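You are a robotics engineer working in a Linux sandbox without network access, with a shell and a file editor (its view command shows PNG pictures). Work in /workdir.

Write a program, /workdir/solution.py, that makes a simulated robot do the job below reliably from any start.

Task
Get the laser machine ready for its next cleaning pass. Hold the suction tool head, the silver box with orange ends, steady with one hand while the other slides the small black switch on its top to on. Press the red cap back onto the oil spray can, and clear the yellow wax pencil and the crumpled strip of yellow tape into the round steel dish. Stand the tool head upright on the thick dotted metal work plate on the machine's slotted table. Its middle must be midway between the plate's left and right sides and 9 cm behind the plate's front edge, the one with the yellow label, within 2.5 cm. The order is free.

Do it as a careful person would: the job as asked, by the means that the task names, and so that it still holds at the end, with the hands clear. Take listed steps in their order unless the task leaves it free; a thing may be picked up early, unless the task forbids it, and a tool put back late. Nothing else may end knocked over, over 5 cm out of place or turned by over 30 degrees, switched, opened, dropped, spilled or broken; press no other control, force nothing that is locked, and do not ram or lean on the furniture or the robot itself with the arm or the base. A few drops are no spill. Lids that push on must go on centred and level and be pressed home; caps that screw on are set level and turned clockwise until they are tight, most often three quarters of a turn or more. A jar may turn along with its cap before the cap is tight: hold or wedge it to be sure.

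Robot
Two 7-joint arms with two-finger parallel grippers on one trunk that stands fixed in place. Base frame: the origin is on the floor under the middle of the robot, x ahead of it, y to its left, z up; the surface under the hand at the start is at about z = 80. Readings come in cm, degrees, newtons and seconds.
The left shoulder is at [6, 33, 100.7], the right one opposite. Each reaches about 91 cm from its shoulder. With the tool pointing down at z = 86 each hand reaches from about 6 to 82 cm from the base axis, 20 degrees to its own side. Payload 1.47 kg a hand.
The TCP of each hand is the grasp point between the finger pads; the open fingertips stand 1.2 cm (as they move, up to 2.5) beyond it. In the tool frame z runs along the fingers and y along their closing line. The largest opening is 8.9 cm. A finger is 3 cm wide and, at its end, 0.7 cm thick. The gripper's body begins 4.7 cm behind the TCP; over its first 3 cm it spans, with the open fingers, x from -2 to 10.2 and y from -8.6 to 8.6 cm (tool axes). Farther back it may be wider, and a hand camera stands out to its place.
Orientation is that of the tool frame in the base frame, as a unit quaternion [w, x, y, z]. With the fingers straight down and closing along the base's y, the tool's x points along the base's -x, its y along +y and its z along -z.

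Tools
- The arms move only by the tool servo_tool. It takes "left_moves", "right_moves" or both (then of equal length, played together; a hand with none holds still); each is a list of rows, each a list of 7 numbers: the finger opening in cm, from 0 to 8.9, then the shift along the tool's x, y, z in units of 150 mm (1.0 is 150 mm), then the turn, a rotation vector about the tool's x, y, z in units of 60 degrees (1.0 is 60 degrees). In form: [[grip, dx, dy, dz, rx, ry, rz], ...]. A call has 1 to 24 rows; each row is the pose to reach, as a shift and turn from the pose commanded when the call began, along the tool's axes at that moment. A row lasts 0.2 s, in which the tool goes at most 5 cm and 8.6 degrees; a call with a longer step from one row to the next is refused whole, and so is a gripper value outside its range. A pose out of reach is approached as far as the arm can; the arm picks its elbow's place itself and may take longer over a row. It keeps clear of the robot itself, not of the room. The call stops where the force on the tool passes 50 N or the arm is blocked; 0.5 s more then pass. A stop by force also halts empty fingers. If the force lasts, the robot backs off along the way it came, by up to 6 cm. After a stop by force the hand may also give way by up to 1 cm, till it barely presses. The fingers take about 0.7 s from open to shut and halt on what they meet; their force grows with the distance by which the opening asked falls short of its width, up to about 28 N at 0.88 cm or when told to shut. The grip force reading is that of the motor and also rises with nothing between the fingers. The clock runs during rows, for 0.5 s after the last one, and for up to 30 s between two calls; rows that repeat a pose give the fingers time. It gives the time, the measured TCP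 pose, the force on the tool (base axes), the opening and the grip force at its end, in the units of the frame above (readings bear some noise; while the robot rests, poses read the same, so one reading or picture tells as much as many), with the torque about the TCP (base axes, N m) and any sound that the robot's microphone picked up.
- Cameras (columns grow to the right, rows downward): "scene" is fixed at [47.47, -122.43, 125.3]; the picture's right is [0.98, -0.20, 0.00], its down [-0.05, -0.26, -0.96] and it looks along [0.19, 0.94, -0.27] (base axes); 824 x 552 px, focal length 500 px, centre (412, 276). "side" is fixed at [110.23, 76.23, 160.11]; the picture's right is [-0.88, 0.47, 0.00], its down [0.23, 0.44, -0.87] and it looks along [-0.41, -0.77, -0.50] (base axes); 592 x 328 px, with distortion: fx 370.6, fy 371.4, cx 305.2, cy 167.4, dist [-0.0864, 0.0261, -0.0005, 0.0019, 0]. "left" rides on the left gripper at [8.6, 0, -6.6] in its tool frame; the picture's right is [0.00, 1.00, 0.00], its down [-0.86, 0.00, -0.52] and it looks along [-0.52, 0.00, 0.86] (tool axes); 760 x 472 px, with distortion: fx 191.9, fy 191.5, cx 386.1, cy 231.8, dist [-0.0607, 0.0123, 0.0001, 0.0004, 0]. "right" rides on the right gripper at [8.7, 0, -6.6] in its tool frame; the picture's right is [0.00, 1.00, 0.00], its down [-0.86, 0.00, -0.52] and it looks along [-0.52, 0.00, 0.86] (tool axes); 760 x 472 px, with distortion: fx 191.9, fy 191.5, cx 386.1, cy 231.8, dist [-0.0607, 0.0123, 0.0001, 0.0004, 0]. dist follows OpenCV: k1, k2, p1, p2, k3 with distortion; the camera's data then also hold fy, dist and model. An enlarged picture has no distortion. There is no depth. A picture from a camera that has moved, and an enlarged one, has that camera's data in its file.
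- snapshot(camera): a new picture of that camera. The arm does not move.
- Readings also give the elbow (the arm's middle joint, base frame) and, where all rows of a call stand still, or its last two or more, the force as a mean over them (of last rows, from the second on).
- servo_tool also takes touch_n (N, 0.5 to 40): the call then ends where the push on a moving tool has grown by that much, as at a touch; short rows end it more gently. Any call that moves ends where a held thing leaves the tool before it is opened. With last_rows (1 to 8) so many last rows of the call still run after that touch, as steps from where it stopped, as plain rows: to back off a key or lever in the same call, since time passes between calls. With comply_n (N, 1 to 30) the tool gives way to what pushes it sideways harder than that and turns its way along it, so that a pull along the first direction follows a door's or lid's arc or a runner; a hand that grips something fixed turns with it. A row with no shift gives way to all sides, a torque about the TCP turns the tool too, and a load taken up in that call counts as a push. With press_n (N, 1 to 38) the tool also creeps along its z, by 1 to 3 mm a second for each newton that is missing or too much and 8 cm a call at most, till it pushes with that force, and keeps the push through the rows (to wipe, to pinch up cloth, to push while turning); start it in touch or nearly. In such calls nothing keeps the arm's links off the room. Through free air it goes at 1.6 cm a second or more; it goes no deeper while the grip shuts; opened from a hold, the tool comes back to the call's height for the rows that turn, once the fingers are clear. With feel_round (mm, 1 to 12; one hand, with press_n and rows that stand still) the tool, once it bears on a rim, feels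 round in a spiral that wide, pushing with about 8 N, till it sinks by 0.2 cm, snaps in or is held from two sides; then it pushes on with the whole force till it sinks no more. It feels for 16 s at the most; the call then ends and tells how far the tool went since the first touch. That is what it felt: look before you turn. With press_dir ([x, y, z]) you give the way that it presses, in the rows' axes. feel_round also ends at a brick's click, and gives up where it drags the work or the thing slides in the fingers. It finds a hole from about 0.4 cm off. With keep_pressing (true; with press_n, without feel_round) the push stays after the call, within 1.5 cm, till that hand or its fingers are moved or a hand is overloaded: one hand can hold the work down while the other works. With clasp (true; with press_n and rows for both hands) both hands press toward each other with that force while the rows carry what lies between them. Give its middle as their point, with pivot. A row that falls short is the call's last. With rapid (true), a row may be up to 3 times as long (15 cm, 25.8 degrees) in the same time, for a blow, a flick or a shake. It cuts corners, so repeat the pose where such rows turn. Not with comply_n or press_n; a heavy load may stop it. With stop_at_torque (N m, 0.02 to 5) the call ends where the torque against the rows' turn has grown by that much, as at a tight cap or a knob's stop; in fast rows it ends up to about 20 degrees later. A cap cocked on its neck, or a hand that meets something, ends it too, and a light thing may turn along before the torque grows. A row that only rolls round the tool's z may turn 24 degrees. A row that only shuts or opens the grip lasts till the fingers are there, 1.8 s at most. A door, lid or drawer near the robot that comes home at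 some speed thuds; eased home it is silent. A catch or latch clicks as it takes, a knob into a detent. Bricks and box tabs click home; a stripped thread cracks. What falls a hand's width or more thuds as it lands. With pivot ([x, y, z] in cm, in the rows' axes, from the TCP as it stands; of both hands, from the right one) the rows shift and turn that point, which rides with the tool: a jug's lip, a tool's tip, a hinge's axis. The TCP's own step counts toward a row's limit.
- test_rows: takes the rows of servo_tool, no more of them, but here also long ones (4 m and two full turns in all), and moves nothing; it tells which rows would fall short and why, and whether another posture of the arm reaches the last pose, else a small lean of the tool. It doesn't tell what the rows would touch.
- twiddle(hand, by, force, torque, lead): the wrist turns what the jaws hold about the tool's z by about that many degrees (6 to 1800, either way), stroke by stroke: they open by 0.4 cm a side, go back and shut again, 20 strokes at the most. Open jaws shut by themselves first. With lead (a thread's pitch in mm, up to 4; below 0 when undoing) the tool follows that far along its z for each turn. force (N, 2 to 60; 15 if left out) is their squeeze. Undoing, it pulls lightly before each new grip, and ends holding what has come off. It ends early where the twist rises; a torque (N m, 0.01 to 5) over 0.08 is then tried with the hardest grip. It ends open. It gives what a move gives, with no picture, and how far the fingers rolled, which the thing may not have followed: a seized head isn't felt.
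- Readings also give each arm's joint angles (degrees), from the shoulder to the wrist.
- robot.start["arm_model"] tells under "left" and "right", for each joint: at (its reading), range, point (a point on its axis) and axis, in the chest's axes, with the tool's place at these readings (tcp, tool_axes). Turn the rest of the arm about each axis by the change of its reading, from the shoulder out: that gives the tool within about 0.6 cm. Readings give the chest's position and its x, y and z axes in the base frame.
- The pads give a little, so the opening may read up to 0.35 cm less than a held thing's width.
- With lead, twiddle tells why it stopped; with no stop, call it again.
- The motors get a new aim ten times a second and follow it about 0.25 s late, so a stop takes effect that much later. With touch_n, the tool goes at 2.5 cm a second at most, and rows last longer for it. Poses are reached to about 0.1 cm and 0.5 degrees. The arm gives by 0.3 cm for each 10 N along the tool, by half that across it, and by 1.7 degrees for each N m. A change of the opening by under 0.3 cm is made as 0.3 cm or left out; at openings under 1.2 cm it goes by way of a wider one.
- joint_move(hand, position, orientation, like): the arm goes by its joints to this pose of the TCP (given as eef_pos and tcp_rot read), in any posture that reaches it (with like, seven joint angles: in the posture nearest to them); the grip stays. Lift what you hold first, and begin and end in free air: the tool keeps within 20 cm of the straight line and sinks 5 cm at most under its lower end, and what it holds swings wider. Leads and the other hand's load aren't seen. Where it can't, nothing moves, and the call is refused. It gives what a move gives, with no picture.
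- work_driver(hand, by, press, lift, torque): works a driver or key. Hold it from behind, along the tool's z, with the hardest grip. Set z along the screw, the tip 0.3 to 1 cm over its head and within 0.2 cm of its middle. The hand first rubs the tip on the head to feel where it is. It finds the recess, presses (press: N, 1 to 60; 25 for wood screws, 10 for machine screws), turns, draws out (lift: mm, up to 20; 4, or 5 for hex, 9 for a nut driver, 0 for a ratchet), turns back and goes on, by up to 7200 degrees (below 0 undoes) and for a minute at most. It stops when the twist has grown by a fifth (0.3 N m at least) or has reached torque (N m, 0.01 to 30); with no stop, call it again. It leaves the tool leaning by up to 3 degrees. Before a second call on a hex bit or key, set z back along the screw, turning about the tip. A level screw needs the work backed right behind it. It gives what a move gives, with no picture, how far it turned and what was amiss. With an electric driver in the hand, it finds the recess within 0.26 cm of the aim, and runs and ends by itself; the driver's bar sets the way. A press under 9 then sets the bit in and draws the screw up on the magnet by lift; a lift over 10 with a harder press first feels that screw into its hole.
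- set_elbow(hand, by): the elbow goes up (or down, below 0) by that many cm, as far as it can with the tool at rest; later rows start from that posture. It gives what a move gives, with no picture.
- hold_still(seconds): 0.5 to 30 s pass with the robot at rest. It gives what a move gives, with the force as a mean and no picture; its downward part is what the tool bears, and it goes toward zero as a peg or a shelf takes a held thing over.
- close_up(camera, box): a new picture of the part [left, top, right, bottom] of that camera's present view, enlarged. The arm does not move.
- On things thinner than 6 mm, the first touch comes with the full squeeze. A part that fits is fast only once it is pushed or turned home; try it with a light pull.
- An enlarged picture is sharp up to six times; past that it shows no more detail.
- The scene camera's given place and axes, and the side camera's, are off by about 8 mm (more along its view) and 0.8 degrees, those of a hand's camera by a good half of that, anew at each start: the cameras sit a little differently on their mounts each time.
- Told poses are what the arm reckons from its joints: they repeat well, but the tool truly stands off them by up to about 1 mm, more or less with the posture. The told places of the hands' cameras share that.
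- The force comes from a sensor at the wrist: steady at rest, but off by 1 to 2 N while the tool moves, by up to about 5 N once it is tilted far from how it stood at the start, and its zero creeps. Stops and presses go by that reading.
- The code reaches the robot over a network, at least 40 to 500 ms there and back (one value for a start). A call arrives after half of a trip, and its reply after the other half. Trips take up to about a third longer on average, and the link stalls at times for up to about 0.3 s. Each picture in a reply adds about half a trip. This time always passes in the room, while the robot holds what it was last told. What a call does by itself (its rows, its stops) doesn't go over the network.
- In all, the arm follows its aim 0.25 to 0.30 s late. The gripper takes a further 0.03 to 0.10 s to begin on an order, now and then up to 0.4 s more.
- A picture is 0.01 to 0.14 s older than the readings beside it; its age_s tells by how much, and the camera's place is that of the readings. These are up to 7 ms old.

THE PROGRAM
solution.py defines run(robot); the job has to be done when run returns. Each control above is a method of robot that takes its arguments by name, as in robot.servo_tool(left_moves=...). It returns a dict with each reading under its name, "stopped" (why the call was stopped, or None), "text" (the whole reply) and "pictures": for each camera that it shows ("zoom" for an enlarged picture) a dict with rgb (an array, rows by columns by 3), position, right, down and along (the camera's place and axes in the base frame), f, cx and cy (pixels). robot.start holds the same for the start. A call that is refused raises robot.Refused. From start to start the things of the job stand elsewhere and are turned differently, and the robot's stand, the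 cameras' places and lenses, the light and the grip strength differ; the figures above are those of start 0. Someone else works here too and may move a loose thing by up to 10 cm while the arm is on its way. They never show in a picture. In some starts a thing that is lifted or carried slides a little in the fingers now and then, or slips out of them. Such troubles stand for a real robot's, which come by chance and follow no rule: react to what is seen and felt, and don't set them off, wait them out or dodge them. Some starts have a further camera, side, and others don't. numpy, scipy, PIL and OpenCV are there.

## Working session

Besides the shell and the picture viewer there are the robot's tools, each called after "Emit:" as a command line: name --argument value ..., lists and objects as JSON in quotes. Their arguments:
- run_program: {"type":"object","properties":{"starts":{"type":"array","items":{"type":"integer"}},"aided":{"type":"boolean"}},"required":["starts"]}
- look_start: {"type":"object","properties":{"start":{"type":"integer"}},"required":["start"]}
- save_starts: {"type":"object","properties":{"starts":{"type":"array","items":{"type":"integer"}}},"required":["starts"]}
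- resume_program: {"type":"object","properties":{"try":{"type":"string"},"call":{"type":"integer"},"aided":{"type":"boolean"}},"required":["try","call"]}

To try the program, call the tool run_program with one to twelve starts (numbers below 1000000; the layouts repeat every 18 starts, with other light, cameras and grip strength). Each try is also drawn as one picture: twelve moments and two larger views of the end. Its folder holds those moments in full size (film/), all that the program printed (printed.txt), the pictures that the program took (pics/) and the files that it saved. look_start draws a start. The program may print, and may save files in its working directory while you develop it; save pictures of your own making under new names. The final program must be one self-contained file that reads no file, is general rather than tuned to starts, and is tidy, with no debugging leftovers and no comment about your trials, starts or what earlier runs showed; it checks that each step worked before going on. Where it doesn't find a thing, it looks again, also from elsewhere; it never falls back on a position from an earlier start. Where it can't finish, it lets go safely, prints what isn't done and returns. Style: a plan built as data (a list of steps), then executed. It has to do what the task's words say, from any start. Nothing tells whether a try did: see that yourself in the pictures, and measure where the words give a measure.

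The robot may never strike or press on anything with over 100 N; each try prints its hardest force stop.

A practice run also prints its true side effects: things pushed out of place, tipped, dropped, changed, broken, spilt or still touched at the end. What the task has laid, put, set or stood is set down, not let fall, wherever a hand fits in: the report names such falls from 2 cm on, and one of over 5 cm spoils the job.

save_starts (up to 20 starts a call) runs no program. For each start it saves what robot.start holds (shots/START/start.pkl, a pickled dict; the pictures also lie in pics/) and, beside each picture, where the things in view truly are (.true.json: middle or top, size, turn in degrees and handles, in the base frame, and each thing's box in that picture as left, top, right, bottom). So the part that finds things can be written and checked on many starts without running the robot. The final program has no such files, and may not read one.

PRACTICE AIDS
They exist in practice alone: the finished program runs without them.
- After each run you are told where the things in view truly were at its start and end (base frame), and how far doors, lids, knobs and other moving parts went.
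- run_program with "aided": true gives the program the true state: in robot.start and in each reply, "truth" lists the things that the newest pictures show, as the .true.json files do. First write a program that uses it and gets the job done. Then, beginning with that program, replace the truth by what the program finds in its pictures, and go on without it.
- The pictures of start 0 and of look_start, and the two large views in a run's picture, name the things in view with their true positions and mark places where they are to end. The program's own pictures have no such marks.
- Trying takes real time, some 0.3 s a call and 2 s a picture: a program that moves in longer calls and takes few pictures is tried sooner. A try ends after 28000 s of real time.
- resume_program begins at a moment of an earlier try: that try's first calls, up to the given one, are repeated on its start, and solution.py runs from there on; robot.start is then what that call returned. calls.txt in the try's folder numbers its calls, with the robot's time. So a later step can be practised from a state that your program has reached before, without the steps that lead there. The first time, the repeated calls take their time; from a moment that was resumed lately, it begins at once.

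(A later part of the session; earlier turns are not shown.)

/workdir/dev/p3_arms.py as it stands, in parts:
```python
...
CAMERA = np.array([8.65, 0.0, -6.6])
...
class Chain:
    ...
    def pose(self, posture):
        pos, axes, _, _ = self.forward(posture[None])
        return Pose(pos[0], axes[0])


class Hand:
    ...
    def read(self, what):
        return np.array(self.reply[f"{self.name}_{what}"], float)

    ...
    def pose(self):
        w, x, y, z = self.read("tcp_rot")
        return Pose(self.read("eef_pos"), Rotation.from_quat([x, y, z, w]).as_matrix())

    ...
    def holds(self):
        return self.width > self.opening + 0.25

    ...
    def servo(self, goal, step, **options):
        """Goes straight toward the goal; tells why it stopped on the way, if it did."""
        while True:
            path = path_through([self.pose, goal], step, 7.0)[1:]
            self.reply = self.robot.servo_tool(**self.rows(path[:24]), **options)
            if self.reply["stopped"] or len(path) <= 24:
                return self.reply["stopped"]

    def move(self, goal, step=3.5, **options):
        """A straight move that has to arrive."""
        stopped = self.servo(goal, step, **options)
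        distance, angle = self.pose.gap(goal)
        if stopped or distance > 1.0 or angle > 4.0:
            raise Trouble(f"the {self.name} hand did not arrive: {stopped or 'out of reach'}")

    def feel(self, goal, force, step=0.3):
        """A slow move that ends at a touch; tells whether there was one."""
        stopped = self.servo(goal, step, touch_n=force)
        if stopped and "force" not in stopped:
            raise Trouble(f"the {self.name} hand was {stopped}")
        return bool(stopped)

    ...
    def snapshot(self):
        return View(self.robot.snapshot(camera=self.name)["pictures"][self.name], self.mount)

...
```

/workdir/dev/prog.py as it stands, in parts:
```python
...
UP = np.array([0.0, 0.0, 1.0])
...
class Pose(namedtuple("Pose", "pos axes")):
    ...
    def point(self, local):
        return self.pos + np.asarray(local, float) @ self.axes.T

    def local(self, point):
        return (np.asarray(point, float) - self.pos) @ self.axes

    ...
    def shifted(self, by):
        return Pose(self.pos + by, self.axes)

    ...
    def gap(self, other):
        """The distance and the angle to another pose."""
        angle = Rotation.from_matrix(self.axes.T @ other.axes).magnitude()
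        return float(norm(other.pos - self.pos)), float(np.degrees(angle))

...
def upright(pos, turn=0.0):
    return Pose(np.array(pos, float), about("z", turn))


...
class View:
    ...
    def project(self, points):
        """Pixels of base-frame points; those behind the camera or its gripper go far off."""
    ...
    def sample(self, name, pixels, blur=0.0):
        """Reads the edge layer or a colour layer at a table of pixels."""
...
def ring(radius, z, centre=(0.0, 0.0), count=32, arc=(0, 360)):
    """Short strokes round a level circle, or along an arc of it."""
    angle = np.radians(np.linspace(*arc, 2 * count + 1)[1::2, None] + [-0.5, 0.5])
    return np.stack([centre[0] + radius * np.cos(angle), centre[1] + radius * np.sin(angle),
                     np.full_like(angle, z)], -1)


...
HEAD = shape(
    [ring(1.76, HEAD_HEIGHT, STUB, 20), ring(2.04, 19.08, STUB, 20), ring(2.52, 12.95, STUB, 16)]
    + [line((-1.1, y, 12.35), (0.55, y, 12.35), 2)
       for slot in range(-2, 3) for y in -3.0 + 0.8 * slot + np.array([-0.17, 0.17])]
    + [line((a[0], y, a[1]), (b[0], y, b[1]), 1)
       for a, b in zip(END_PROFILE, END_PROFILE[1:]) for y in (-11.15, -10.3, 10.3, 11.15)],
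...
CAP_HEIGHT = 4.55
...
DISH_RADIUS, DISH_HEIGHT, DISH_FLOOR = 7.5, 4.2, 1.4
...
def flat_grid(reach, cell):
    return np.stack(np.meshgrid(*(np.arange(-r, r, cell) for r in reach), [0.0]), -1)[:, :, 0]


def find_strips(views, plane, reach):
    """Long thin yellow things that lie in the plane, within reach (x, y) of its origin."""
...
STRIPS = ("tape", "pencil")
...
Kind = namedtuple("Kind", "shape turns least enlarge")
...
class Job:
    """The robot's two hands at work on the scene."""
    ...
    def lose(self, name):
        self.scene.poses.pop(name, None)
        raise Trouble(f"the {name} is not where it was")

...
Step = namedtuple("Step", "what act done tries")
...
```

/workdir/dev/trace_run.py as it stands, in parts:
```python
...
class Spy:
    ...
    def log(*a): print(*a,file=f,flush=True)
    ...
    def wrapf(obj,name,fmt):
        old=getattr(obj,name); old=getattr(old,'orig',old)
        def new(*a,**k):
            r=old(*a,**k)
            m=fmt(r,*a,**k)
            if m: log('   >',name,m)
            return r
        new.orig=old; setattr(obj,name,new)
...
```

```bash
cd /workdir && cat dev/p4_planning.py
```

```text
# ---------------------------------------------------------------- the scene

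BENCH_MIDDLE, BENCH_REACH = np.array([40.0, -5.0, 80.0]), (28.0, 62.0)
TRAVEL_HEIGHT = 31.0
STRIPS = ("tape", "pencil")

# Each rigid thing: its shape, the turn to search over, the least score that counts as seen, and
# whether it is measured in an enlarged picture.
Kind = namedtuple("Kind", "shape turns least enlarge")
KINDS = {"plate": Kind(PLATE, 16, 0.4, True), "head": Kind(HEAD, 180, 0.4, True),
         "can": Kind(CAN, 0, 0.2, True), "cap": Kind(CAP, 0, 0.5, False),
         "dish": Kind(DISH, 0, 0.2, False)}

# The room that things take: owner, middle in its axes, half sides, radius and height.
SOLIDS = {"head": ("head", (0, 0, 0), (3.25, 11.25), 0.0, 12.8),
          "stub": ("head", STUB, (0, 0), 2.1, HEAD_HEIGHT),
          "can": ("can", (0, 0, 0), (0, 0), CAN_RADIUS, CAN_HEIGHT),
          "cap": ("cap", (0, 0, 0), (0, 0), CAN_RADIUS, CAP_HEIGHT),
          "dish": ("dish", (0, 0, 0), (0, 0), DISH_RADIUS, DISH_HEIGHT),
          "tape": ("tape", (0, 0, 0), (STRIP_HALF - 0.6, 0), 0.6, STRIP_HEIGHT),
          "pencil": ("pencil", (0, 0, 0), (STRIP_HALF - 0.6, 0), 0.4, STRIP_HEIGHT),
          "table": ("plate", (24, 0, 0), (30, 45), 0.0, -1.0),
          "laser": ("plate", (43.5, 0, 0), (30, 45), 0.0, 100.0),
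          "hoses": ("plate", (0, -44, 0), (4, 11), 0.0, 100.0)}


class Scene:
    """Where the bench and the things were last seen, and what else is in the way."""

    def __init__(self):
        self.bench, self.poses, self.views = BENCH_MIDDLE[2], {}, []
        self.clutter = cKDTree(np.zeros((1, 3)))

    def supposing(self, **poses):
        scene = copy(self)
        scene.poses = {**self.poses, **poses}
        return scene

    def haunts(self, name):
        """The places where a thing may be, each with its reach in x and y."""
        if name == "plate":
            return [(upright((82, -20, self.bench + PLATE_HEIGHT)), (20, 40))]
        haunts = [(upright(BENCH_MIDDLE).at_height(self.bench), BENCH_REACH)]
        if name == "head" and "plate" in self.poses:
            haunts.append((self.poses["plate"] @ upright((GOAL_DEPTH, 0, 0)), (8, 14)))
        if name == "cap" and "can" in self.poses:
            haunts.append((self.poses["can"].shifted(CAP_SEAT * UP), (1, 1)))
        return haunts

    def in_dish(self, pose):
        return "dish" in self.poses and norm((pose.pos - self.poses["dish"].pos)[:2]) < 4

    def blocks(self, ignore=()):
        return [Block(self.poses[owner] @ upright(middle), half, radius,
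                      self.poses[owner].pos[2] + height)
                for name, (owner, middle, half, radius, height) in SOLIDS.items()
                if owner in self.poses and name not in ignore]

    def room(self, balls, ignore=(), more=()):
        """The gap between the balls and each thing that is not ignored."""
        gaps = [distance_to_block(balls[:, :3], block) for block in [*self.blocks(ignore), *more]]
        gaps.append(self.clutter.query(balls[:, :3])[0] - 1.0)
        return (np.array(gaps) - balls[:, 3]).min(1)

    def keep_clutter(self, cloud):
        """Keeps the points that show something else standing on the bench."""
        height = cloud[:, 2] - self.bench
        cloud = cloud[(height > 1.5) & (height < 14)]
        for block in self.blocks():
            cloud = cloud[distance_to_block(cloud, block) > 2.5]
        cloud = cloud[cKDTree(cloud).query_ball_point(cloud, 4.0, return_length=True) > 4]
        self.clutter = cKDTree(np.vstack([np.zeros(3), *(cloud - 2 * k * UP for k in range(5))]))

    def unevenness(self, points):
        """Tells a bare stretch of bench (near 0) from one with something lying on it."""
        strengths = [np.where(view.shows(points),
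                              norm(view.sample("edges", view.project(points), 1.0)), 1.0)
                     for view in self.views]
        return float(np.percentile(np.percentile(strengths, 20, axis=0), 98))


# ---------------------------------------------------------------- choosing a way to move

# A way to do something: the tool's poses in order, the things that it may come close to, and
# the balls through which a load passes.
Option = namedtuple("Option", "cost hand poses opening ignore load", defaults=[np.zeros((0, 4))])


def crowding(*gaps):
    return sum(np.inf if gap < 0.3 else 0.12 * max(5.0 - gap, 0.0) ** 2 for gap in gaps)


def overhead(scene, hand, pose):
    """The pose at travel height from which the hand comes down to this one."""
    high = pose.at_height(max(scene.bench + TRAVEL_HEIGHT, pose.pos[2] + 3))
    while hand.stretch(high) > 0.92:
        high = high.shifted(unit((hand.shoulder - high.pos) * (1, 1, 0)))
    return high


def rank(scene, options, other_balls, hands, posture=None):
    """The options that are clear and in reach, best first, each with its arm's postures."""
    pillars, rated, ranked = [hand.pillar for hand in hands], [], []
    for option in options:
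        if max(map(option.hand.stretch, option.poses)) < 1.04:
            balls = np.vstack([option.load, swept(gripper_balls(option.opening), option.poses)])
            cost = crowding(*scene.room(balls, option.ignore, pillars),
                            distance_between(balls, other_balls(option.hand)))
            rated.append((option.cost + cost, option))
    for cost, option in sorted(rated, key=lambda pair: pair[0]):
        if cost == np.inf or len(ranked) >= 8:
            break
        chain = option.hand.chain
        track = chain.follow(path_through(option.poses, 12.0), posture)
        if track is not None:
            balls = np.vstack([chain.balls(step) for step in track])
            cost += 0.3 * chain.strain(track).max() + crowding(
                *scene.room(balls), distance_between(balls, other_balls(option.hand)),
                (balls[:, 2] - balls[:, 3]).min() - scene.bench)
            if cost < np.inf:
                ranked.append((cost, option, track))
    return [(option, track) for _, option, track in sorted(ranked, key=lambda entry: entry[0])]


STUB_GRIP = STUB + 16.7 * UP
GOAL_DEPTH, GOAL_SLACK = 9.2, 1.6
CAP_GRIP, CAP_SQUEEZE = 3.2, 5.6
STRIP_OPENING = 3.5
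HEAD_BALLS = np.array([(0, y, 3.25, 3.25) for y in (-8, -4, 0, 4, 8)])
STRIP_BALLS = np.array([(x, 0, 0, 0.7) for x in (-5.5, -2.8, 0, 2.8, 5.5)])


def stub_approach(scene, hand, heading, lean, back=9.0):
    """The poses that lead to a grasp on the head's stub, from above and from behind."""
    grasp = tool_pose(scene.poses["head"].point(STUB_GRIP), heading, lean)
    hover, near = (grasp.shifted(about("z", heading) @ by)
                   for by in ((-back, 0, 10), (-0.6 * back, 0, 5.5)))
    return [overhead(scene, hand, hover), hover, near, grasp]


def hold_options(scene, hand):
    head = scene.poses["head"]
    outward = bearing(head.point(STUB) - hand.shoulder)
    for swerve, lean in product((0, -15, 15, -30, 30), (45, 60, 75, 30)):
        poses = stub_approach(scene, hand, outward + swerve, lean)
        reach_over = norm(head.local(poses[-1].point(CAMERA))[:2] - SWITCH[:2])
        yield Option(abs(swerve) / 40 + abs(lean - 50) / 40 + max(15 - reach_over, 0) / 2,
                     hand, poses, OPEN, ["stub"])


def push_options(scene, hand):
    """Shut fingers come down beside the slider, with their flat side toward it."""
    head = scene.poses["head"]
    for heading, lean in product((head.turn, head.turn + 180), (0, 15, 30)):
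        pose = tool_pose(head.point(SWITCH + (0, 2.3, 0)), heading, lean)
        pose = pose.shifted(-pose.axes @ (-0.7 * (lean > 0), 0, tip_reach(0)))
        hover = pose.shifted(7 * UP)
        yield Option(lean / 15, hand, [overhead(scene, hand, hover), hover, pose], 0.0, ["head"])


def carry_options(scene, hands, goal):
    """The head goes by its stub: up, across, down at the goal, and the hand backs off."""
    head = scene.poses["head"]
    height = max(head.pos[2], goal.pos[2]) + 2.5
    way = [head.at_height(height), goal.at_height(height), goal]
    load = swept(HEAD_BALLS, [head.shifted(2 * UP), *way])
    for hand, swerve, lean, back in product(hands, (0, -15, 15, -30, 30),
                                            (65, 55, 75, 45, 30, 15), (9, 5)):
        heading = bearing(goal.point(STUB) - hand.shoulder) + head.turn - goal.turn + swerve
        poses = stub_approach(scene, hand, heading, lean, back)
        poses += [pose @ head.inverse() @ poses[-1] for pose in way]
        yield Option(abs(swerve) / 40 + abs(lean - 62) / 40 - back / 20, hand,
                     [*poses, poses[-1].backed(12)], OPEN, ["head", "stub", "table"], load)


def head_spots(scene):
    """Bare places on the bench for the head, the nearest first."""
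    head, plate = scene.poses["head"], scene.poses["plate"]
    turn = head.turn + wrap(plate.turn - head.turn, 180)
    spots = [upright((x, y, scene.bench), turn) for x in np.arange(40, plate.pos[0] - 16, 3.0)
             for y in np.arange(-36, 16, 4.0)]
    for spot in sorted(spots, key=lambda spot: norm(spot.pos - head.pos)):
        balls = swept(HEAD_BALLS * (1, 1, 0, 1), [spot])
        if (scene.room(balls, ["head", "stub"]).min() > 3
                and scene.unevenness(spot.point(flat_grid((4.5, 12.5), 0.5))) < 0.2):
            yield spot


def pick_options(scene, hands, name, target):
    """Grasps on the cap or a strip from which the same hand can go on to the target."""
    thing = scene.poses[name]
    if name == "cap":
        grips, opening, leans = product([0.0], range(0, 360, 20)), OPEN, [0]
        height = CAP_GRIP
    else:
        grips, opening, leans = product([0.0, -2.0, 2.0], (0, 180)), STRIP_OPENING, [0, 25]
        height = tip_reach(opening) - STRIP_HEIGHT
    for (shift, heading), hand, lean in product(grips, hands, leans):
        grasp = thing @ tool_pose((shift, 0, height), heading, lean)
        swing = bearing(target - hand.shoulder) - bearing(thing.pos - hand.shoulder)
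        ahead = tool_pose(target, thing.turn + heading + swing, lean)
        poses = [overhead(scene, hand, grasp), grasp.shifted(12 * UP),
                 grasp.shifted((6.5 if name == "cap" else 3) * UP), grasp,
                 overhead(scene, hand, grasp), ahead.at_height(scene.bench + 25)]
        twist = abs(wrap(thing.turn + heading - bearing(thing.pos - hand.shoulder)))
        yield Option(abs(shift) / 2 + lean / 15 + twist / 150 + 2 * hand.stretch(poses[-1]) ** 4,
                     hand, poses, opening, [name])


def laying_options(scene, hand, name, held):
    """Ways to lay the held strip on the dish's floor, beside one that is there."""
    dish = scene.poses["dish"]
    inside = [pose for other, pose in scene.poses.items()
              if other in STRIPS and other != name and scene.in_dish(pose)]
    if inside:
        lying = upright(dish.pos, inside[0].turn)
        side = -np.copysign(1.4, lying.local(inside[0].pos)[1])
        places = [lying @ upright((0, side, 0), flip) for flip in (0, 180)]
    else:
        places = [dish @ upright((0, 0, 0), turn) @ upright((0, 0.7, 0))
                  for turn in range(0, 360, 20)]
    for place, height in product(places, (10, 16, 25)):
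        down = place.shifted((DISH_FLOOR + STRIP_HEIGHT) * UP) @ held.inverse()
        way = [hand.pose, *(pose.at_height(scene.bench + height) for pose in (hand.pose, down))]
        load = swept(STRIP_BALLS, [pose @ held for pose in way])
        yield Option(hand.pose.gap(down)[1] / 150 + height / 15, hand, [*way, down], 2.5,
                     ["dish", *STRIPS], load)


def capping_options(scene, hand, held):
    """Ways to bring the camera, and then the held cap, over the can."""
    can = scene.poses["can"]
    for turn in range(-180, 180, 20):
        down = upright(can.pos + CAP_SEAT * UP, (hand.pose @ held).turn + turn) @ held.inverse()
        over = down.shifted((CAN_HEIGHT - CAP_SEAT + 2.5) * UP)
        viewing = over.shifted(-CAMERA[0] * over.axes[:, 0] * (1, 1, 0))
        yield Option(abs(turn) / 100, hand,
                     [hand.pose, hand.pose.at_height(over.pos[2]), viewing, over, down], 7.5,
                     ["can", "cap"])
```

```bash
cd /workdir && cat dev/p5_job.py; cat dev/trace_run.py dev/sol_trace.py dev/probe.py dev/fake.py
```

```text
# ---------------------------------------------------------------- the job

# Where the left hand looks from (x, y, height, heading, lean); the right one mirrors it.
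OUTLOOKS = [(44, 18, 34, -115, 15), (42, 8, 32, -45, 50), (55, 20, 34, 0, 65),
            (40, 25, 34, 0, 25), (36, 42, 36, 60, 25)]


class Job:
    """The robot's two hands at work on the scene."""

    def __init__(self, robot):
        self.hands = [Hand(robot, name) for name in ("left", "right")]
        self.first_pictures = dict(robot.start["pictures"])
        self.scene, self.surveys, self.switched, self.pressed = Scene(), 0, False, False
        self.lengths, self.refused, self.origins = {}, [], {}

    # ---- getting about

    def other(self, hand):
        return self.hands[hand is self.hands[0]]

    def other_balls(self, hand):
        """The room of the other arm: where it is if it holds something, else where it rests."""
        other = self.other(hand)
        return other.balls(None if other in self.origins else other.rest)

    def rank(self, options, scene=None, posture=None):
        fresh = [option for option in options
                 if not any(hand is option.hand and max(pose.gap(option.poses[-1])) < 2
                            for hand, pose in self.refused)]
        return rank(scene or self.scene, fresh, self.other_balls, self.hands, posture)

    def stand_clear(self, hand):
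        """Draws the hand out of the machine and up to travel height."""
        plate = self.scene.poses.get("plate")
        if plate and hand.pose.pos[0] > plate.pos[0] - 12:
            out = hand.pose.shifted((plate.pos[0] - 18 - hand.pose.pos[0], 0, 0))
            hand.move(out.at_height(max(out.pos[2], self.scene.bench + TRAVEL_HEIGHT)))
        if hand.pose.pos[2] < self.scene.bench + TRAVEL_HEIGHT - 3:
            hand.servo(hand.pose.shifted(6 * UP), 2.0)
            hand.servo(overhead(self.scene, hand, hand.pose), 3.5)

    def swing(self, hand, posture):
        """Takes the arm to a posture, directly or by way of its raised or resting one."""
        if np.abs(posture - hand.posture).max() < 0.05:
            return
        self.stand_clear(hand)
        for stops in ([posture], [hand.raised, posture], [hand.rest, posture]):
            steps = np.vstack([np.linspace(a, b, 14)[1:]
                               for a, b in zip([hand.posture, *stops], stops)])
            balls = np.vstack([hand.balls(step) for step in steps])
            if min(*self.scene.room(balls), distance_between(balls, self.other(hand).balls())) > 1:
                for stop in stops:
                    hand.swing(stop)
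                return
        raise Trouble(f"the {hand.name} arm finds no free way")

    def park(self, hand):
        self.swing(hand, hand.rest)

    def begin(self, ways):
        """Goes to the start of the best of the ranked ways that the arm can follow."""
        for option, track in ways:
            hand = option.hand
            if self.other(hand) not in self.origins:
                self.park(self.other(hand))
            if hand not in self.origins:
                self.swing(hand, track[0])
            if hand.can_follow(option.poses):
                return option
            self.refused.append((hand, option.poses[-1]))
        raise Trouble("no hand has a free way there")

    def recover(self):
        """Sets down what is held where it was taken, and brings the hands clear."""
        for hand in sorted(self.hands, key=lambda hand: hand in self.origins):
            origin = self.origins.pop(hand, None)
            if origin and hand.holds():
                if hand.pose.gap(origin)[0] > 1:
                    height = max(hand.pose.pos[2] + 5, origin.pos[2] + 5)
                    hand.servo(hand.pose.at_height(height), 2.0)
                    hand.servo(origin.at_height(height), 2.5)
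                    hand.feel(origin.shifted(-2 * UP), 4)
            if origin:
                hand.grip(min(hand.width + 3, OPEN))
            self.stand_clear(hand)

    # ---- looking

    def survey(self):
        """Looks round with both hands, from new places each time, for all that is not located."""
        scene, clouds = self.scene, []
        shift = np.array([-4 * (self.surveys % 2), 7 * (self.surveys % 3), 0])
        self.surveys += 1
        scene.views = []
        for hand in self.hands:
            first = self.first_pictures.pop(hand.name, None)
            views = [View(first, hand.mount)] if first else []
            self.park(self.other(hand))
            for *place, heading, lean in OUTLOOKS:
                pose = tool_pose((place + shift) * (1, hand.side, 1) + scene.bench * UP,
                                 heading * hand.side, lean)
                self.swing(hand, hand.posture_for(pose))
                hand.grip(OPEN)
                views.append(hand.snapshot())
            hand.mount, cloud = calibrate(views)
            scene.views += views
            clouds.append(cloud)
        for name, kind in KINDS.items():
            if name not in scene.poses:
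                score, pose = max((locate(kind.shape, scene.views, guess, (*reach, kind.turns))
                                   for guess, reach in scene.haunts(name)), key=lambda f: f[0])
                if score > kind.least / 3:
                    scene.poses[name] = pose
        self.sort_strips(scene.views)
        if self.surveys == 1:
            scene.keep_clutter(np.vstack(clouds))

    def sort_strips(self, views):
        """Gives the names that lack a place to the strips on the bench, the widest first."""
        scene = self.scene
        plane = upright(BENCH_MIDDLE).at_height(scene.bench + STRIP_HEIGHT)
        strips = [strip for strip in find_strips(views, plane, np.add(BENCH_REACH, 4))
                  if 9 < strip.length < 17 and not scene.in_dish(strip.pose)
                  and all(norm(strip.pose.pos - scene.poses[name].pos) > 1.5
                          for name in STRIPS if name in scene.poses)]
        strips = sorted(strips, key=lambda strip: abs(strip.length - 2 * STRIP_HALF))[:2]
        for name, strip in zip([name for name in STRIPS if name not in scene.poses],
                               sorted(strips, key=lambda strip: -strip.width)):
            scene.poses[name] = strip.pose

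    def need(self, *names):
        if any(name not in self.scene.poses for name in names):
            self.survey()
        for name in names:
            if name not in self.scene.poses:
                raise Trouble(f"the {name} is not to be seen")

    def lose(self, name):
        self.scene.poses.pop(name, None)
        raise Trouble(f"the {name} is not where it was")

    def look(self, hand, name):
        """Finds a thing again near its last place; gives the view that it was measured in."""
        last, view = self.scene.poses[name], hand.snapshot()
        if name in STRIPS:
            strips = [strip for strip in find_strips([view], upright(last.pos), (18, 18))
                      if 9 < strip.length < 17
                      and self.scene.in_dish(strip.pose) == self.scene.in_dish(last)]
            if not strips:
                self.lose(name)
            pose, self.lengths[name], _ = min(strips, key=lambda s: norm(s.pose.pos - last.pos))
            pose = upright(pose.pos, last.turn + wrap(pose.turn - last.turn, 180))
        else:
            kind = KINDS[name]
            score, pose = locate(kind.shape, [view], last, (12, 12, kind.turns))
            if kind.enlarge:
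                view = hand.close_up(view, pose.point(kind.shape.strokes[:, 0]))
                score, pose = polish(kind.shape, [view], pose, 0.2, kind.turns > 0)
            if score < kind.least:
                self.lose(name)
        self.scene.poses[name] = pose
        return view

    def has_moved(self, name, planned):
        distance, angle = planned.gap(self.scene.poses[name])
        return distance > 2 or angle > 10

    def approach(self, option, name):
        """Closes in on a thing, looking at each stop; gives the grasp for where it is now."""
        hand, planned = option.hand, self.scene.poses[name]
        hand.grip(option.opening)
        for pose in option.poses[1:3]:
            hand.move(self.scene.poses[name] @ planned.inverse() @ pose)
            self.look(hand, name)
            if self.has_moved(name, planned):
                raise Trouble(f"the {name} has moved")
        return self.scene.poses[name] @ planned.inverse() @ option.poses[3]

    def grasp(self, hand, name, opening, widths):
        self.origins[hand] = hand.pose
        hand.grip(opening)
        if not widths[0] < hand.width < widths[1]:
            raise Trouble(f"the fingers did not close on the {name}")

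    def release(self, hand, opening):
        hand.grip(opening)
        del self.origins[hand]

    # ---- the tool head

    def take_stub(self, option):
        hand = option.hand
        if hand.feel(self.approach(option, "head"), 4, 0.5):
            raise Trouble("the hand met something on its way to the head")
        seen = self.scene.poses["head"]
        self.look(hand, "head")
        if self.has_moved("head", seen):
            raise Trouble("the head has moved")
        self.scene.poses["head"] = seen
        self.grasp(hand, "head", 0.0, (STUB_WIDTH - 0.5, STUB_WIDTH + 0.5))

    def carry_head(self, ways, goal):
        option = self.begin(ways)
        hand, height = option.hand, option.poses[4].pos[2]
        self.take_stub(option)
        down = goal @ self.scene.poses["head"].inverse() @ hand.pose
        for pose in (hand.pose.at_height(height), down.at_height(height)):
            hand.move(pose, 2.0)
            if not hand.holds():
                self.lose("head")
        if not hand.feel(down.shifted(-1.5 * UP), 6, 0.2):
            raise Trouble("the head does not come to rest")
        self.release(hand, OPEN)
        self.scene.poses["head"] = goal
        hand.move(hand.pose.backed(12), 2.0)
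        self.look(hand, "head")

    def ways_with_head(self, plan):
        """What the plan offers; if that is nothing, the head first goes to a handier spot."""
        ways = plan(self.scene)
        if not ways:
            for spot in head_spots(self.scene):
                if len(plan(self.scene.supposing(head=spot))) > 2:
                    carries = self.rank(carry_options(self.scene, self.hands, spot))
                    if carries:
                        self.carry_head(carries, spot)
                        return plan(self.scene)
        return ways

    def holds(self, scene):
        """Grasps on the stub that leave the other hand a way to the switch."""
        holder = max(self.hands, key=lambda hand: scene.poses["head"].local(hand.shoulder)[1])
        return [(option, track) for option, track in self.rank(hold_options(scene, holder), scene)[:4]
                if rank(scene, push_options(scene, self.other(holder)),
                        lambda _: holder.balls(track[-1]), self.hands)]

    def slider_travel(self, hand):
        """Looks at the head; tells how far its slider stands from the off position."""
        view, head = self.look(hand, "head"), self.scene.poses["head"]
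        travels = np.arange(-0.4, SWITCH_TRAVEL + 0.4, 0.03)
        pos = head.point(SWITCH - travels[:, None] * (0, 1, 0))
        return travels[match(SLIDER, [view], pos, np.full(len(pos), head.turn), 1.0).argmax()]

    def switch_on(self):
        self.need("head", "plate")
        hold = self.begin(self.ways_with_head(self.holds))
        self.take_stub(hold)
        holder, planned = hold.hand, self.scene.poses["head"]
        push = self.begin(self.rank(push_options(self.scene, self.other(holder))))
        hand = push.hand
        hand.move(push.poses[1])
        hand.grip(0.0)
        if self.slider_travel(hand) < 0.7 * SWITCH_TRAVEL:
            head = self.scene.poses["head"]
            beside = head @ planned.inverse() @ push.poses[2]
            hand.move(beside.shifted(2 * UP))
            touched = hand.feel(beside.shifted(-0.8 * UP), 2, 0.2)
            if not touched or hand.pose.pos[2] > beside.pos[2] + 0.4:
                raise Trouble("the fingers did not land beside the switch")
            beside = beside.at_height(hand.pose.pos[2] + 0.25)
            hand.move(beside)
            hand.feel(beside.shifted(-2.2 * head.axes[:, 1]), 7, 0.15)
            hand.move(beside)
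            hand.move(push.poses[1])
        self.switched = self.slider_travel(hand) > 0.7 * SWITCH_TRAVEL
        self.park(hand)
        self.release(holder, OPEN)
        holder.move(hold.poses[1], 2.0)

    def head_goal(self):
        head, plate = self.scene.poses["head"], self.scene.poses["plate"]
        return plate @ upright((GOAL_DEPTH, 0, 0), 180 * (abs(wrap(head.turn - plate.turn)) > 90))

    def head_stands(self):
        poses = self.scene.poses
        return ("head" in poses and "plate" in poses
                and poses["head"].gap(self.head_goal())[0] < GOAL_SLACK)

    def stand_head(self):
        self.need("head", "plate")
        if not self.switched:
            raise Trouble("its switch is not on yet")
        goal = self.head_goal()
        self.carry_head(self.ways_with_head(
            lambda scene: self.rank(carry_options(scene, self.hands, goal), scene)), goal)

    # ---- the pencil and the tape

    def is_cleared(self, name):
        return name in self.scene.poses and self.scene.in_dish(self.scene.poses[name])

    def held_strip(self, hand, name, held):
        """Where the strip is in the hand now, going by its end on the camera's side."""
        plane = hand.pose @ held
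        side = np.sign(held.local(CAMERA)[0])
        ends = [side * plane.local(strip.pose.pos)[0] + strip.length / 2
                for strip in find_strips([hand.snapshot()], plane, (11, 2))]
        if not hand.holds() or not ends:
            self.lose(name)
        return held @ upright((side * (max(ends) - self.lengths[name] / 2), 0, 0))

    def clear_away(self, name):
        self.need(name, "dish")
        scene = self.scene
        if self.is_cleared(name):
            return
        option = self.begin(self.rank(pick_options(scene, self.hands, name, scene.poses["dish"].pos)))
        hand, grasp = option.hand, self.approach(option, name)
        if not hand.feel(grasp.shifted(-1.0 * UP), 2, 0.25) or hand.pose.pos[2] > grasp.pos[2] + 0.6:
            raise Trouble(f"the fingers did not land beside the {name}")
        hand.move(hand.pose.shifted(0.15 * UP))
        self.grasp(hand, name, 0.0, (0.4, 2.0))
        held = hand.pose.inverse() @ scene.poses[name]
        held = Pose(held.pos * (1, 0, 1), held.axes)
        hand.move(hand.pose.shifted(4 * UP), 1.5)
        for _ in range(3):
            planned = scene.poses["dish"]
            option = self.begin(self.rank(laying_options(scene, hand, name, held), posture=hand.posture))
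            for pose in option.poses[1:3]:
                hand.move(pose, 2.5)
            self.look(hand, "dish")
            if not self.has_moved("dish", planned):
                break
        place = scene.poses["dish"] @ planned.inverse() @ option.poses[3] @ held
        down = place @ self.held_strip(hand, name, held).inverse()
        hand.move(down.shifted(4.5 * UP))
        if not hand.feel(down.shifted(-1.2 * UP), 2, 0.25) or hand.pose.pos[2] > down.pos[2] + 1.5:
            raise Trouble(f"the {name} does not get down into the dish")
        hand.move(hand.pose.shifted(0.1 * UP))
        self.release(hand, hand.width + 0.9)
        scene.poses[name] = place
        hand.move(hand.pose.shifted(12 * UP), 2.0)
        self.look(hand, name)

    # ---- the cap

    def cap_sits(self):
        poses = self.scene.poses
        return ("cap" in poses and "can" in poses
                and norm(poses["cap"].pos - poses["can"].pos - CAP_SEAT * UP) < 1.0)

    def held_cap(self, hand, held):
        guess, wide = hand.pose @ held, hand.snapshot()
        score, cap = locate_held_cap(hand.close_up(wide, guess.point(ring(4.5, 2.3)[:, 0])), guess)
        if not hand.holds() or score < 0.5:
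            self.lose("cap")
        return hand.pose.inverse() @ cap

    def put_cap_on(self):
        self.need("cap", "can")
        scene = self.scene
        if self.cap_sits():
            return
        option = self.begin(self.rank(pick_options(scene, self.hands, "cap", scene.poses["can"].pos)))
        hand, grasp = option.hand, self.approach(option, "cap")
        if hand.feel(grasp, 3, 0.5):
            raise Trouble("the fingers met something on their way to the cap")
        self.grasp(hand, "cap", CAP_SQUEEZE, (5.7, 6.9))
        held = Pose(np.array([0, 0, CAP_GRIP]), np.diag([1.0, -1.0, -1.0]))
        for _ in range(3):
            planned = scene.poses["can"]
            option = self.begin(self.rank(capping_options(scene, hand, held), posture=hand.posture))
            for pose in option.poses[1:3]:
                hand.move(pose, 2.0)
            self.look(hand, "can")
            if not self.has_moved("can", planned):
                break
        seat = scene.poses["can"] @ planned.inverse() @ option.poses[4] @ held
        hand.move((seat @ held.inverse()).at_height(hand.pose.pos[2]), 2.0)
        down = seat @ self.held_cap(hand, held).inverse()
        hand.move(down.at_height(hand.pose.pos[2]))
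        if not hand.feel(down.shifted(-1.0 * UP), 3, 0.25) or hand.pose.pos[2] > down.pos[2] + 1.2:
            raise Trouble("the cap does not slip over the can")
        hand.feel(down.shifted(-1.0 * UP), 12, 0.1)
        self.release(hand, 7.5)
        scene.poses["cap"] = upright(seat.pos)
        hand.move(hand.pose.shifted(12 * UP), 2.0)
        self.look(hand, "cap")
        if self.cap_sits():
            self.press_cap(hand)

    def press_cap(self, hand):
        """Pushes on the cap's middle with shut fingers; its height tells whether it is home."""
        top = Pose(self.scene.poses["cap"].pos + (CAP_HEIGHT + tip_reach(0)) * UP, hand.pose.axes)
        hand.grip(0.0)
        hand.move(top.shifted(2 * UP))
        hand.feel(top.shifted(-1.5 * UP), 25, 0.1)
        hand.move(top.shifted(0.8 * UP))
        touched = hand.feel(top.shifted(-1.0 * UP), 2, 0.1)
        self.pressed = touched and abs(hand.pose.pos[2] - top.pos[2]) < 0.3
        hand.move(top.shifted(8 * UP))

    # ---- the end

    def hands_clear(self):
        return all(np.abs(hand.posture - hand.rest).max() < 0.05 for hand in self.hands)

    def clear_hands(self):
        for hand in self.hands:
            self.park(hand)


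Step = namedtuple("Step", "what act done tries")
PLAN = [
    Step("switch the tool head on", Job.switch_on, lambda job: job.switched, 5),
    Step("stand the tool head on the work plate", Job.stand_head, Job.head_stands, 5),
    *(Step(f"clear the {name} into the dish", partial(Job.clear_away, name=name),
           partial(Job.is_cleared, name=name), 6) for name in STRIPS),
    Step("press the cap onto the can", Job.put_cap_on, lambda job: job.pressed, 6),
    Step("bring the hands clear", Job.clear_hands, Job.hands_clear, 2),
]


def carry_out(step, job, errors):
    for _ in range(step.tries):
        if step.done(job):
            return
        try:
            step.act(job)
        except errors as trouble:
            print(f"Trying to {step.what}: {trouble}")
            try:
                job.recover()
            except errors as further:
                print(f"Trying to let go safely: {further}")


def run(robot):
    job = Job(robot)
    for step in PLAN:
        carry_out(step, job, (Trouble, robot.Refused))
    undone = [step.what for step in PLAN if not step.done(job)]
    print("Not done: " + "; ".join(undone) if undone else "All done.")
"""Development wrapper: runs dev/prog.py and logs what it does."""
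import sys,time,traceback,pickle; sys.path.insert(0,'/workdir/dev')
import numpy as np, prog
np.set_printoptions(precision=2,suppress=True,linewidth=250)
class Spy:
    def __init__(s,r,log): s.r=r; s.log=log; s.start=r.start; s.Refused=r.Refused; s.n=0; s.pics=[]; s.npic=0
    def __getattr__(s,k):
        fn=getattr(s.r,k)
        def call(**kw):
            s.n+=1
            try: rep=fn(**kw)
            except s.r.Refused as e: s.log(f'#{s.n} {k} REFUSED {e}'); raise
            h=kw.get('hand') or kw.get('camera') or ('left' if 'left_moves' in kw else 'right')
            if k=='test_rows': s.log(f'#{s.n} test {h} '+rep['text'][:200].replace('\n',' ')); return rep
            if k in('snapshot','close_up'):
                p=list(rep['pictures'].values())[0]; s.npic+=1
                T={t['name'].split()[-1]:(t['centre'],t.get('yaw'),t.get('tilt')) for t in rep.get('truth',[])}
                s.pics.append(dict(p,cam=h,n=s.n,truth=T,kind=k)); s.log(f'#{s.n} {k} {h} pic{len(s.pics)-1}'); return rep
            g=lambda w: np.array(rep[f'{h}_{w}'])
            heard=[l for l in rep['text'].split('\n') if l.startswith('heard')]
            o={a:b for a,b in kw.items() if a in('touch_n','press_n','comply_n')}
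            s.log(f"#{s.n} t{rep['time_s']:.0f} {k[:5]} {h[0]} {o or ''} p{g('eef_pos')} F{g('force')} M{g('moment')} w{g('grip_width')} gf{g('grip_force')} el{g('elbow').round()} q{g('joint angles').round().astype(int)} {heard or ''} {(rep['stopped'] or '')[:110]}")
            return rep
        return call
def run(robot):
    f=open('log.txt','w'); t0=time.time()
    def log(*a): print(*a,file=f,flush=True)
    spy=Spy(robot,log)
    def P(p): return f'{p.pos} {prog.wrap(p.turn):.1f}'
    def wrapf(obj,name,fmt):
        old=getattr(obj,name); old=getattr(old,'orig',old)
        def new(*a,**k):
            r=old(*a,**k)
            m=fmt(r,*a,**k)
            if m: log('   >',name,m)
            return r
        new.orig=old; setattr(obj,name,new)
    names={id(k.shape):n for n,k in prog.KINDS.items()}
    wrapf(prog,'locate',lambda r,m,v,*a:f'{names[id(m)]} n{len(v)} {r[0]:.2f} {P(r[1])}')
    wrapf(prog,'polish',lambda r,m,v,g,step,t:f'{names[id(m)]} zoom {r[0]:.2f} {P(r[1])}' if step<0.25 else '')
    wrapf(prog,'calibrate',lambda r,v:f'{r[0][:3]} {np.degrees(r[0][3:])} n{len(r[1])}')
    wrapf(prog,'locate_held_cap',lambda r,v,g:f'{r[0]:.2f} {P(r[1])} shift {g.local(r[1].pos)}')
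    wrapf(prog,'find_strips',lambda r,*a:' | '.join(f'{P(s.pose)} L{s.length:.1f} W{s.width:.2f}' for s in r) or 'none')
    wrapf(prog.Job,'slider_travel',lambda r,*a:f'{r:.2f}')
    wrapf(prog.Job,'begin',lambda r,j,w:f'{r.hand.name} of {len(w)} lean {np.degrees(np.arccos(-r.poses[-1].axes[2,2])):.0f} '+' '.join(str(p.pos.round()) for p in r.poses)+f' hd {prog.wrap(prog.bearing(r.poses[-1].axes[:,1])+90):.0f}')
    def pr(*a): print(*a); log('PRINT',*a)
    prog.print=pr
    try: prog.run(spy)
    except Exception: log(traceback.format_exc()); print(traceback.format_exc()[-600:])
    log('real',round(time.time()-t0),'cpu',round(time.process_time()))
    pickle.dump(spy.pics,open('pics.pkl','wb'))
import sys; sys.path.insert(0,'/workdir/dev')
from trace_run import run
import sys,pickle; sys.path.insert(0,'/workdir/dev')
from prog import *
from trace_run import Spy
def setup(robot,i=0):
    f=open('log.txt','w')
    def log(*a): print(*a,file=f,flush=True)
    s0=pickle.load(open(f'/workdir/shots/{i}/start.pkl','rb'))
    if 'arm_model' not in robot.start: robot.start.update(arm_model=s0['arm_model'])
    spy=Spy(robot,log); L,R=[Hand(spy,n) for n in('left','right')]
    def truth(name='suction tool head',cam='scene'):
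        rep=robot.snapshot(camera=cam); t=[t for t in rep['truth'] if t['name']==name]
        log('   TRUTH',[(x['centre'],x.get('yaw'),x.get('tilt'),x.get('handles')) for x in t]); return t[0] if t else None
    return spy,L,R,log,truth
import sys; sys.path.insert(0,'/workdir/dev')
from prog import *
from truth import *
class R: pass
def setup(i):
    r=R(); r.start=start(i); hands=[Hand(r,n) for n in('left','right')]
    T=truth(i%18+18); T.update(truth(i)); sc=Scene()
    def xy(n,z,turn=0): return upright([*T[n]['centre'][:2],z],turn)
    sc.poses=dict(head=xy('suction tool head',80),can=xy('penetrating oil can',80),cap=xy('lid',80) if 'lid' in T else upright((32,22,80)),dish=xy('steel parts dish',80),
      tape=xy('crumpled tape',80.4,T['crumpled tape']['yaw']),pencil=xy('wax pencil',80.4,T['wax pencil']['yaw']+90),plate=xy('metal work plate',94).shifted(np.array([-23.15,-2.8,0])))
    return sc,hands
```

```bash
cd /workdir && cat tmp/p1.py && cat dev/truth.py && ls runs runs/009_start0 && cat dev/mont.py
```

```text
import sys; sys.path.insert(0,'dev')
from fake import *
import time
np.set_printoptions(precision=0,suppress=True,linewidth=200)
def desc(r,k=3):
    if not r: return 'NONE'
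    o,t=r[0]; p=o.poses[k]; return f"{o.hand.name[0]} h{bearing(p.axes[:,1])+90:.0f} l{np.degrees(np.arccos(-p.axes[2,2])):.0f} n{len(r)}"
for i in range(18):
    sc,H=setup(i); t=time.time()
    if i==0: print(H[0].chain.wrist,H[0].chain.length)
    far=lambda h: np.array([[20,-h.side*58,112,5.]])
    goal=sc.poses['plate']@upright((GOAL_DEPTH,0,0))
    hold=rank(sc,hold_options(sc,H[0]),far,H); s=f'{i} hold {desc(hold)}'
    if hold:
        B=H[0].balls(hold[0][1][-1]); s+=' push '+desc(rank(sc,push_options(sc,H[1]),lambda h:B,H),2)
    s+=' | carry '+desc(rank(sc,carry_options(sc,H,goal),far,H))
    for n,tg in (('tape','dish'),('pencil','dish'),('cap','can')):
        s+=f' | {n} '+desc(rank(sc,pick_options(sc,H,n,sc.poses[tg].pos),far,H))
    print(s,round(time.time()-t,1))
import json,glob,pickle
def truth(i):
    T={}
    for f in glob.glob(f'/workdir/shots/{i}/pics/*.true.json'):
        for t in json.load(open(f))['things']: T[t['name']]=t
    return T
def start(i): return pickle.load(open(f'/workdir/shots/{i}/start.pkl','rb'))
runs:
002_start0
003_start0
003_start12
004_start0
005_start0
006_start0
007_start0
009_start0
010_start0
011_start0

runs/009_start0:
calls.txt
film
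film.png
log.txt
pics
pics.pkl
printed.txt
solution.py
import pickle,sys,cv2,numpy as np
def mont(ims,cols=3,w=500,h=311,out='tmp/a.png',labels=None):
    T=[]
    for k,im in enumerate(ims):
        s=min(w/im.shape[1],h/im.shape[0]); a=cv2.resize(im,None,fx=s,fy=s,interpolation=cv2.INTER_AREA)[:h,:w]
        t=np.zeros((h,w,3),np.uint8); t[:a.shape[0],:a.shape[1]]=a if a.ndim==3 else a[...,None]
        cv2.putText(t,str(labels[k] if labels else k),(4,16),0,0.55,(0,255,0),2); T.append(t)
    while len(T)%cols: T.append(T[0]*0)
    cv2.imwrite(out,np.vstack([np.hstack(T[i:i+cols]) for i in range(0,len(T),cols)])[...,::-1])
if __name__=='__main__':
    P=pickle.load(open(f'runs/{sys.argv[1]}/pics.pkl','rb')); tags=sys.argv[2].split(',')
    I=[i for i,p in enumerate(P) if p['tag'] in tags]
    cols=int(sys.argv[3]) if len(sys.argv)>3 else 3; w=1500//cols
    mont([P[i]['rgb'] for i in I],cols,w,int(w*.64),labels=[f"{i} {P[i]['tag']}" for i in I])
```

```bash
cd /workdir && python - <<'E'
import re
def sub(f,a,b):
    s=open(f).read(); assert s.count(a)==1,(f,a,s.count(a)); open(f,'w').write(s.replace(a,b))
sub('dev/p3_arms.py','''        stopped = self.servo(goal, step, touch_n=force)
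''','''        stopped = self.servo(goal, max(step, self.pose.gap(goal)[0] / 23.5), touch_n=force)
''')
sub('dev/p4_planning.py','STRIPS = ("tape", "pencil")','STRIPS = ("pencil", "tape")')
sub('dev/p4_planning.py','Kind(HEAD, 180, 0.4, True)','Kind(HEAD, 180, 0.7, True)')
sub('dev/p5_job.py','''        """Gives the names that lack a place to the strips on the bench, the widest first."""''','''        """Gives the names that lack a place to the strips on the bench, the thinnest first."""''')
sub('dev/p5_job.py','key=lambda strip: -strip.width','key=lambda strip: strip.width')
sub('dev/p5_job.py','''        plane = hand.pose @ held
        side = np.sign(held.local(CAMERA)[0])
        ends = [side * plane.local(strip.pose.pos)[0] + strip.length / 2
                for strip in find_strips([hand.snapshot()], plane, (11, 2))]
        if not hand.holds() or not ends:
            self.lose(name)
        return held @ upright((side * (max(ends) - self.lengths[name] / 2), 0, 0))
''','''        side = np.sign(held.local(CAMERA)[0])
        end = strip_end(hand.snapshot(), hand.pose @ held @ upright((0, 0, 0), 90 - 90 * side))
        if not hand.holds() or end is None:
            self.lose(name)
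        return held @ upright((side * (end - self.lengths[name] / 2), 0, 0))
''')
s=open('dev/p2_vision.py').read().rstrip('\n')+'''


def strip_end(view, pose):
    """How far a strip that runs along the pose's x reaches that way; None if there is none."""
    grid = flat_grid((11.0, 0.3), 0.06)
    yellow = view.sample("yellow", view.project(pose.point(grid))).max(0) > 0.55
    yellow = cv2.morphologyEx(yellow.astype(np.uint8)[None], cv2.MORPH_CLOSE, np.ones((1, 9)))[0]
    along = grid[0, :, 0]
    ends = along[(along > 2.5) & (yellow == 0)]
    return ends[0] if len(ends) and ends[0] > 2.7 else None


'''
open('dev/p2_vision.py','w').write(s)
sub('dev/p5_job.py','guess.point(ring(4.5, 2.3)[:, 0])), guess)','guess.point(AROUND_CAP)), guess)')
sub('dev/p2_vision.py','''
DISH_RADIUS, DISH_HEIGHT''','''AROUND_CAP = np.vstack([ring(4.6, z)[:, 0] for z in (-0.8, CAP_HEIGHT)])

DISH_RADIUS, DISH_HEIGHT''')
sub('dev/p5_job.py','''        hand.feel(down.shifted(-1.0 * UP), 12, 0.1)
''','''        hand.feel(hand.pose.shifted(-1.5 * UP), 10, 0.1)
''')
sub('dev/p5_job.py','''        hand.move(top.shifted(2 * UP))
        hand.feel(top.shifted(-1.5 * UP), 25, 0.1)
        hand.move(top.shifted(0.8 * UP))
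''','''        hand.move(top.shifted(1.2 * UP))
        hand.feel(top.shifted(-1.6 * UP), 32, 0.1)
        hand.servo(top.shifted(1.8 * UP), 1.0)
''')
sub('dev/p5_job.py','''    Step("stand the tool head on the work plate", Job.stand_head, Job.head_stands, 5),
    *(Step(f"clear the {name} into the dish", partial(Job.clear_away, name=name),
           partial(Job.is_cleared, name=name), 6) for name in STRIPS),
    Step("press the cap onto the can", Job.put_cap_on, lambda job: job.pressed, 6),
''','''    Step("press the cap onto the can", Job.put_cap_on, lambda job: job.pressed, 6),
    *(Step(f"clear the {name} into the dish", partial(Job.clear_away, name=name),
           partial(Job.is_cleared, name=name), 6) for name in STRIPS),
    Step("stand the tool head on the work plate", Job.stand_head, Job.head_stands, 5),
''')
sub('dev/trace_run.py','np.arccos(-r.poses[-1].axes[2,2])','np.arccos(np.clip(-r.poses[-1].axes[2,2],-1,1))')
sub('dev/trace_run.py',"    wrapf(prog.Job,'slider_travel'","    wrapf(prog,'strip_end',lambda r,*a:f'{r}')\n    wrapf(prog.Job,'slider_travel'")
E
bash dev/build.sh && tail -c 300 dev/p1_geometry.py | cat -A | tail -3; grep -n "^# -----" -B3 dev/prog.py | head -60; cp dev/sol_trace.py solution.py
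cat > dev/show.sh <<'E'
#!/bin/bash
grep -v "joint l\|joint r\|snapshot\|close_up" /workdir/runs/$1/log.txt | sed 's/ M\[[^]]*\]//; s/ el\[[^]]*\]//; s/ q\[[^]]*\]//; s/  */ /g; s/stopped.\{0,3\}//'
E
chmod +x dev/show.sh; python -c "import sys; sys.path.insert(0,'dev'); import prog"
```

```text
    return outside + np.minimum(np.maximum(across, above), 0)$
$
$
18-    """A step did not go as planned."""
19-
20-
21:# ---------------------------------------------------------------- geometry
--
112-    return outside + np.minimum(np.maximum(across, above), 0)
113-
114-
115:# ---------------------------------------------------------------- pictures
--
199-                         cv2.INTER_LINEAR)
200-
201-
202:# ---------------------------------------------------------------- camera calibration
--
260-    return mount, (pa + depth[:, None] * a)[(depth > 8) & (norm(across) > 0.12)]
261-
262-
263:# ---------------------------------------------------------------- what the things look like
--
333-    lacks=[LABEL + (0, y, z) for y, z in ((-4.2, 0), (4.2, 0), (0, -2.2), (0, 2.2))])
334-
335-
336:# ---------------------------------------------------------------- finding things
--
447-    return ends[0] if len(ends) and ends[0] > 2.7 else None
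448-
449-
450:# ---------------------------------------------------------------- arms
--
671-        return View(reply["pictures"]["zoom"], self.mount)
672-
673-
674:# ---------------------------------------------------------------- the scene
--
752-        return float(np.percentile(np.percentile(strengths, 20, axis=0), 98))
753-
754-
755:# ---------------------------------------------------------------- choosing a way to move
--
912-                     ["can", "cap"])
913-
914-
915:# ---------------------------------------------------------------- the job
```

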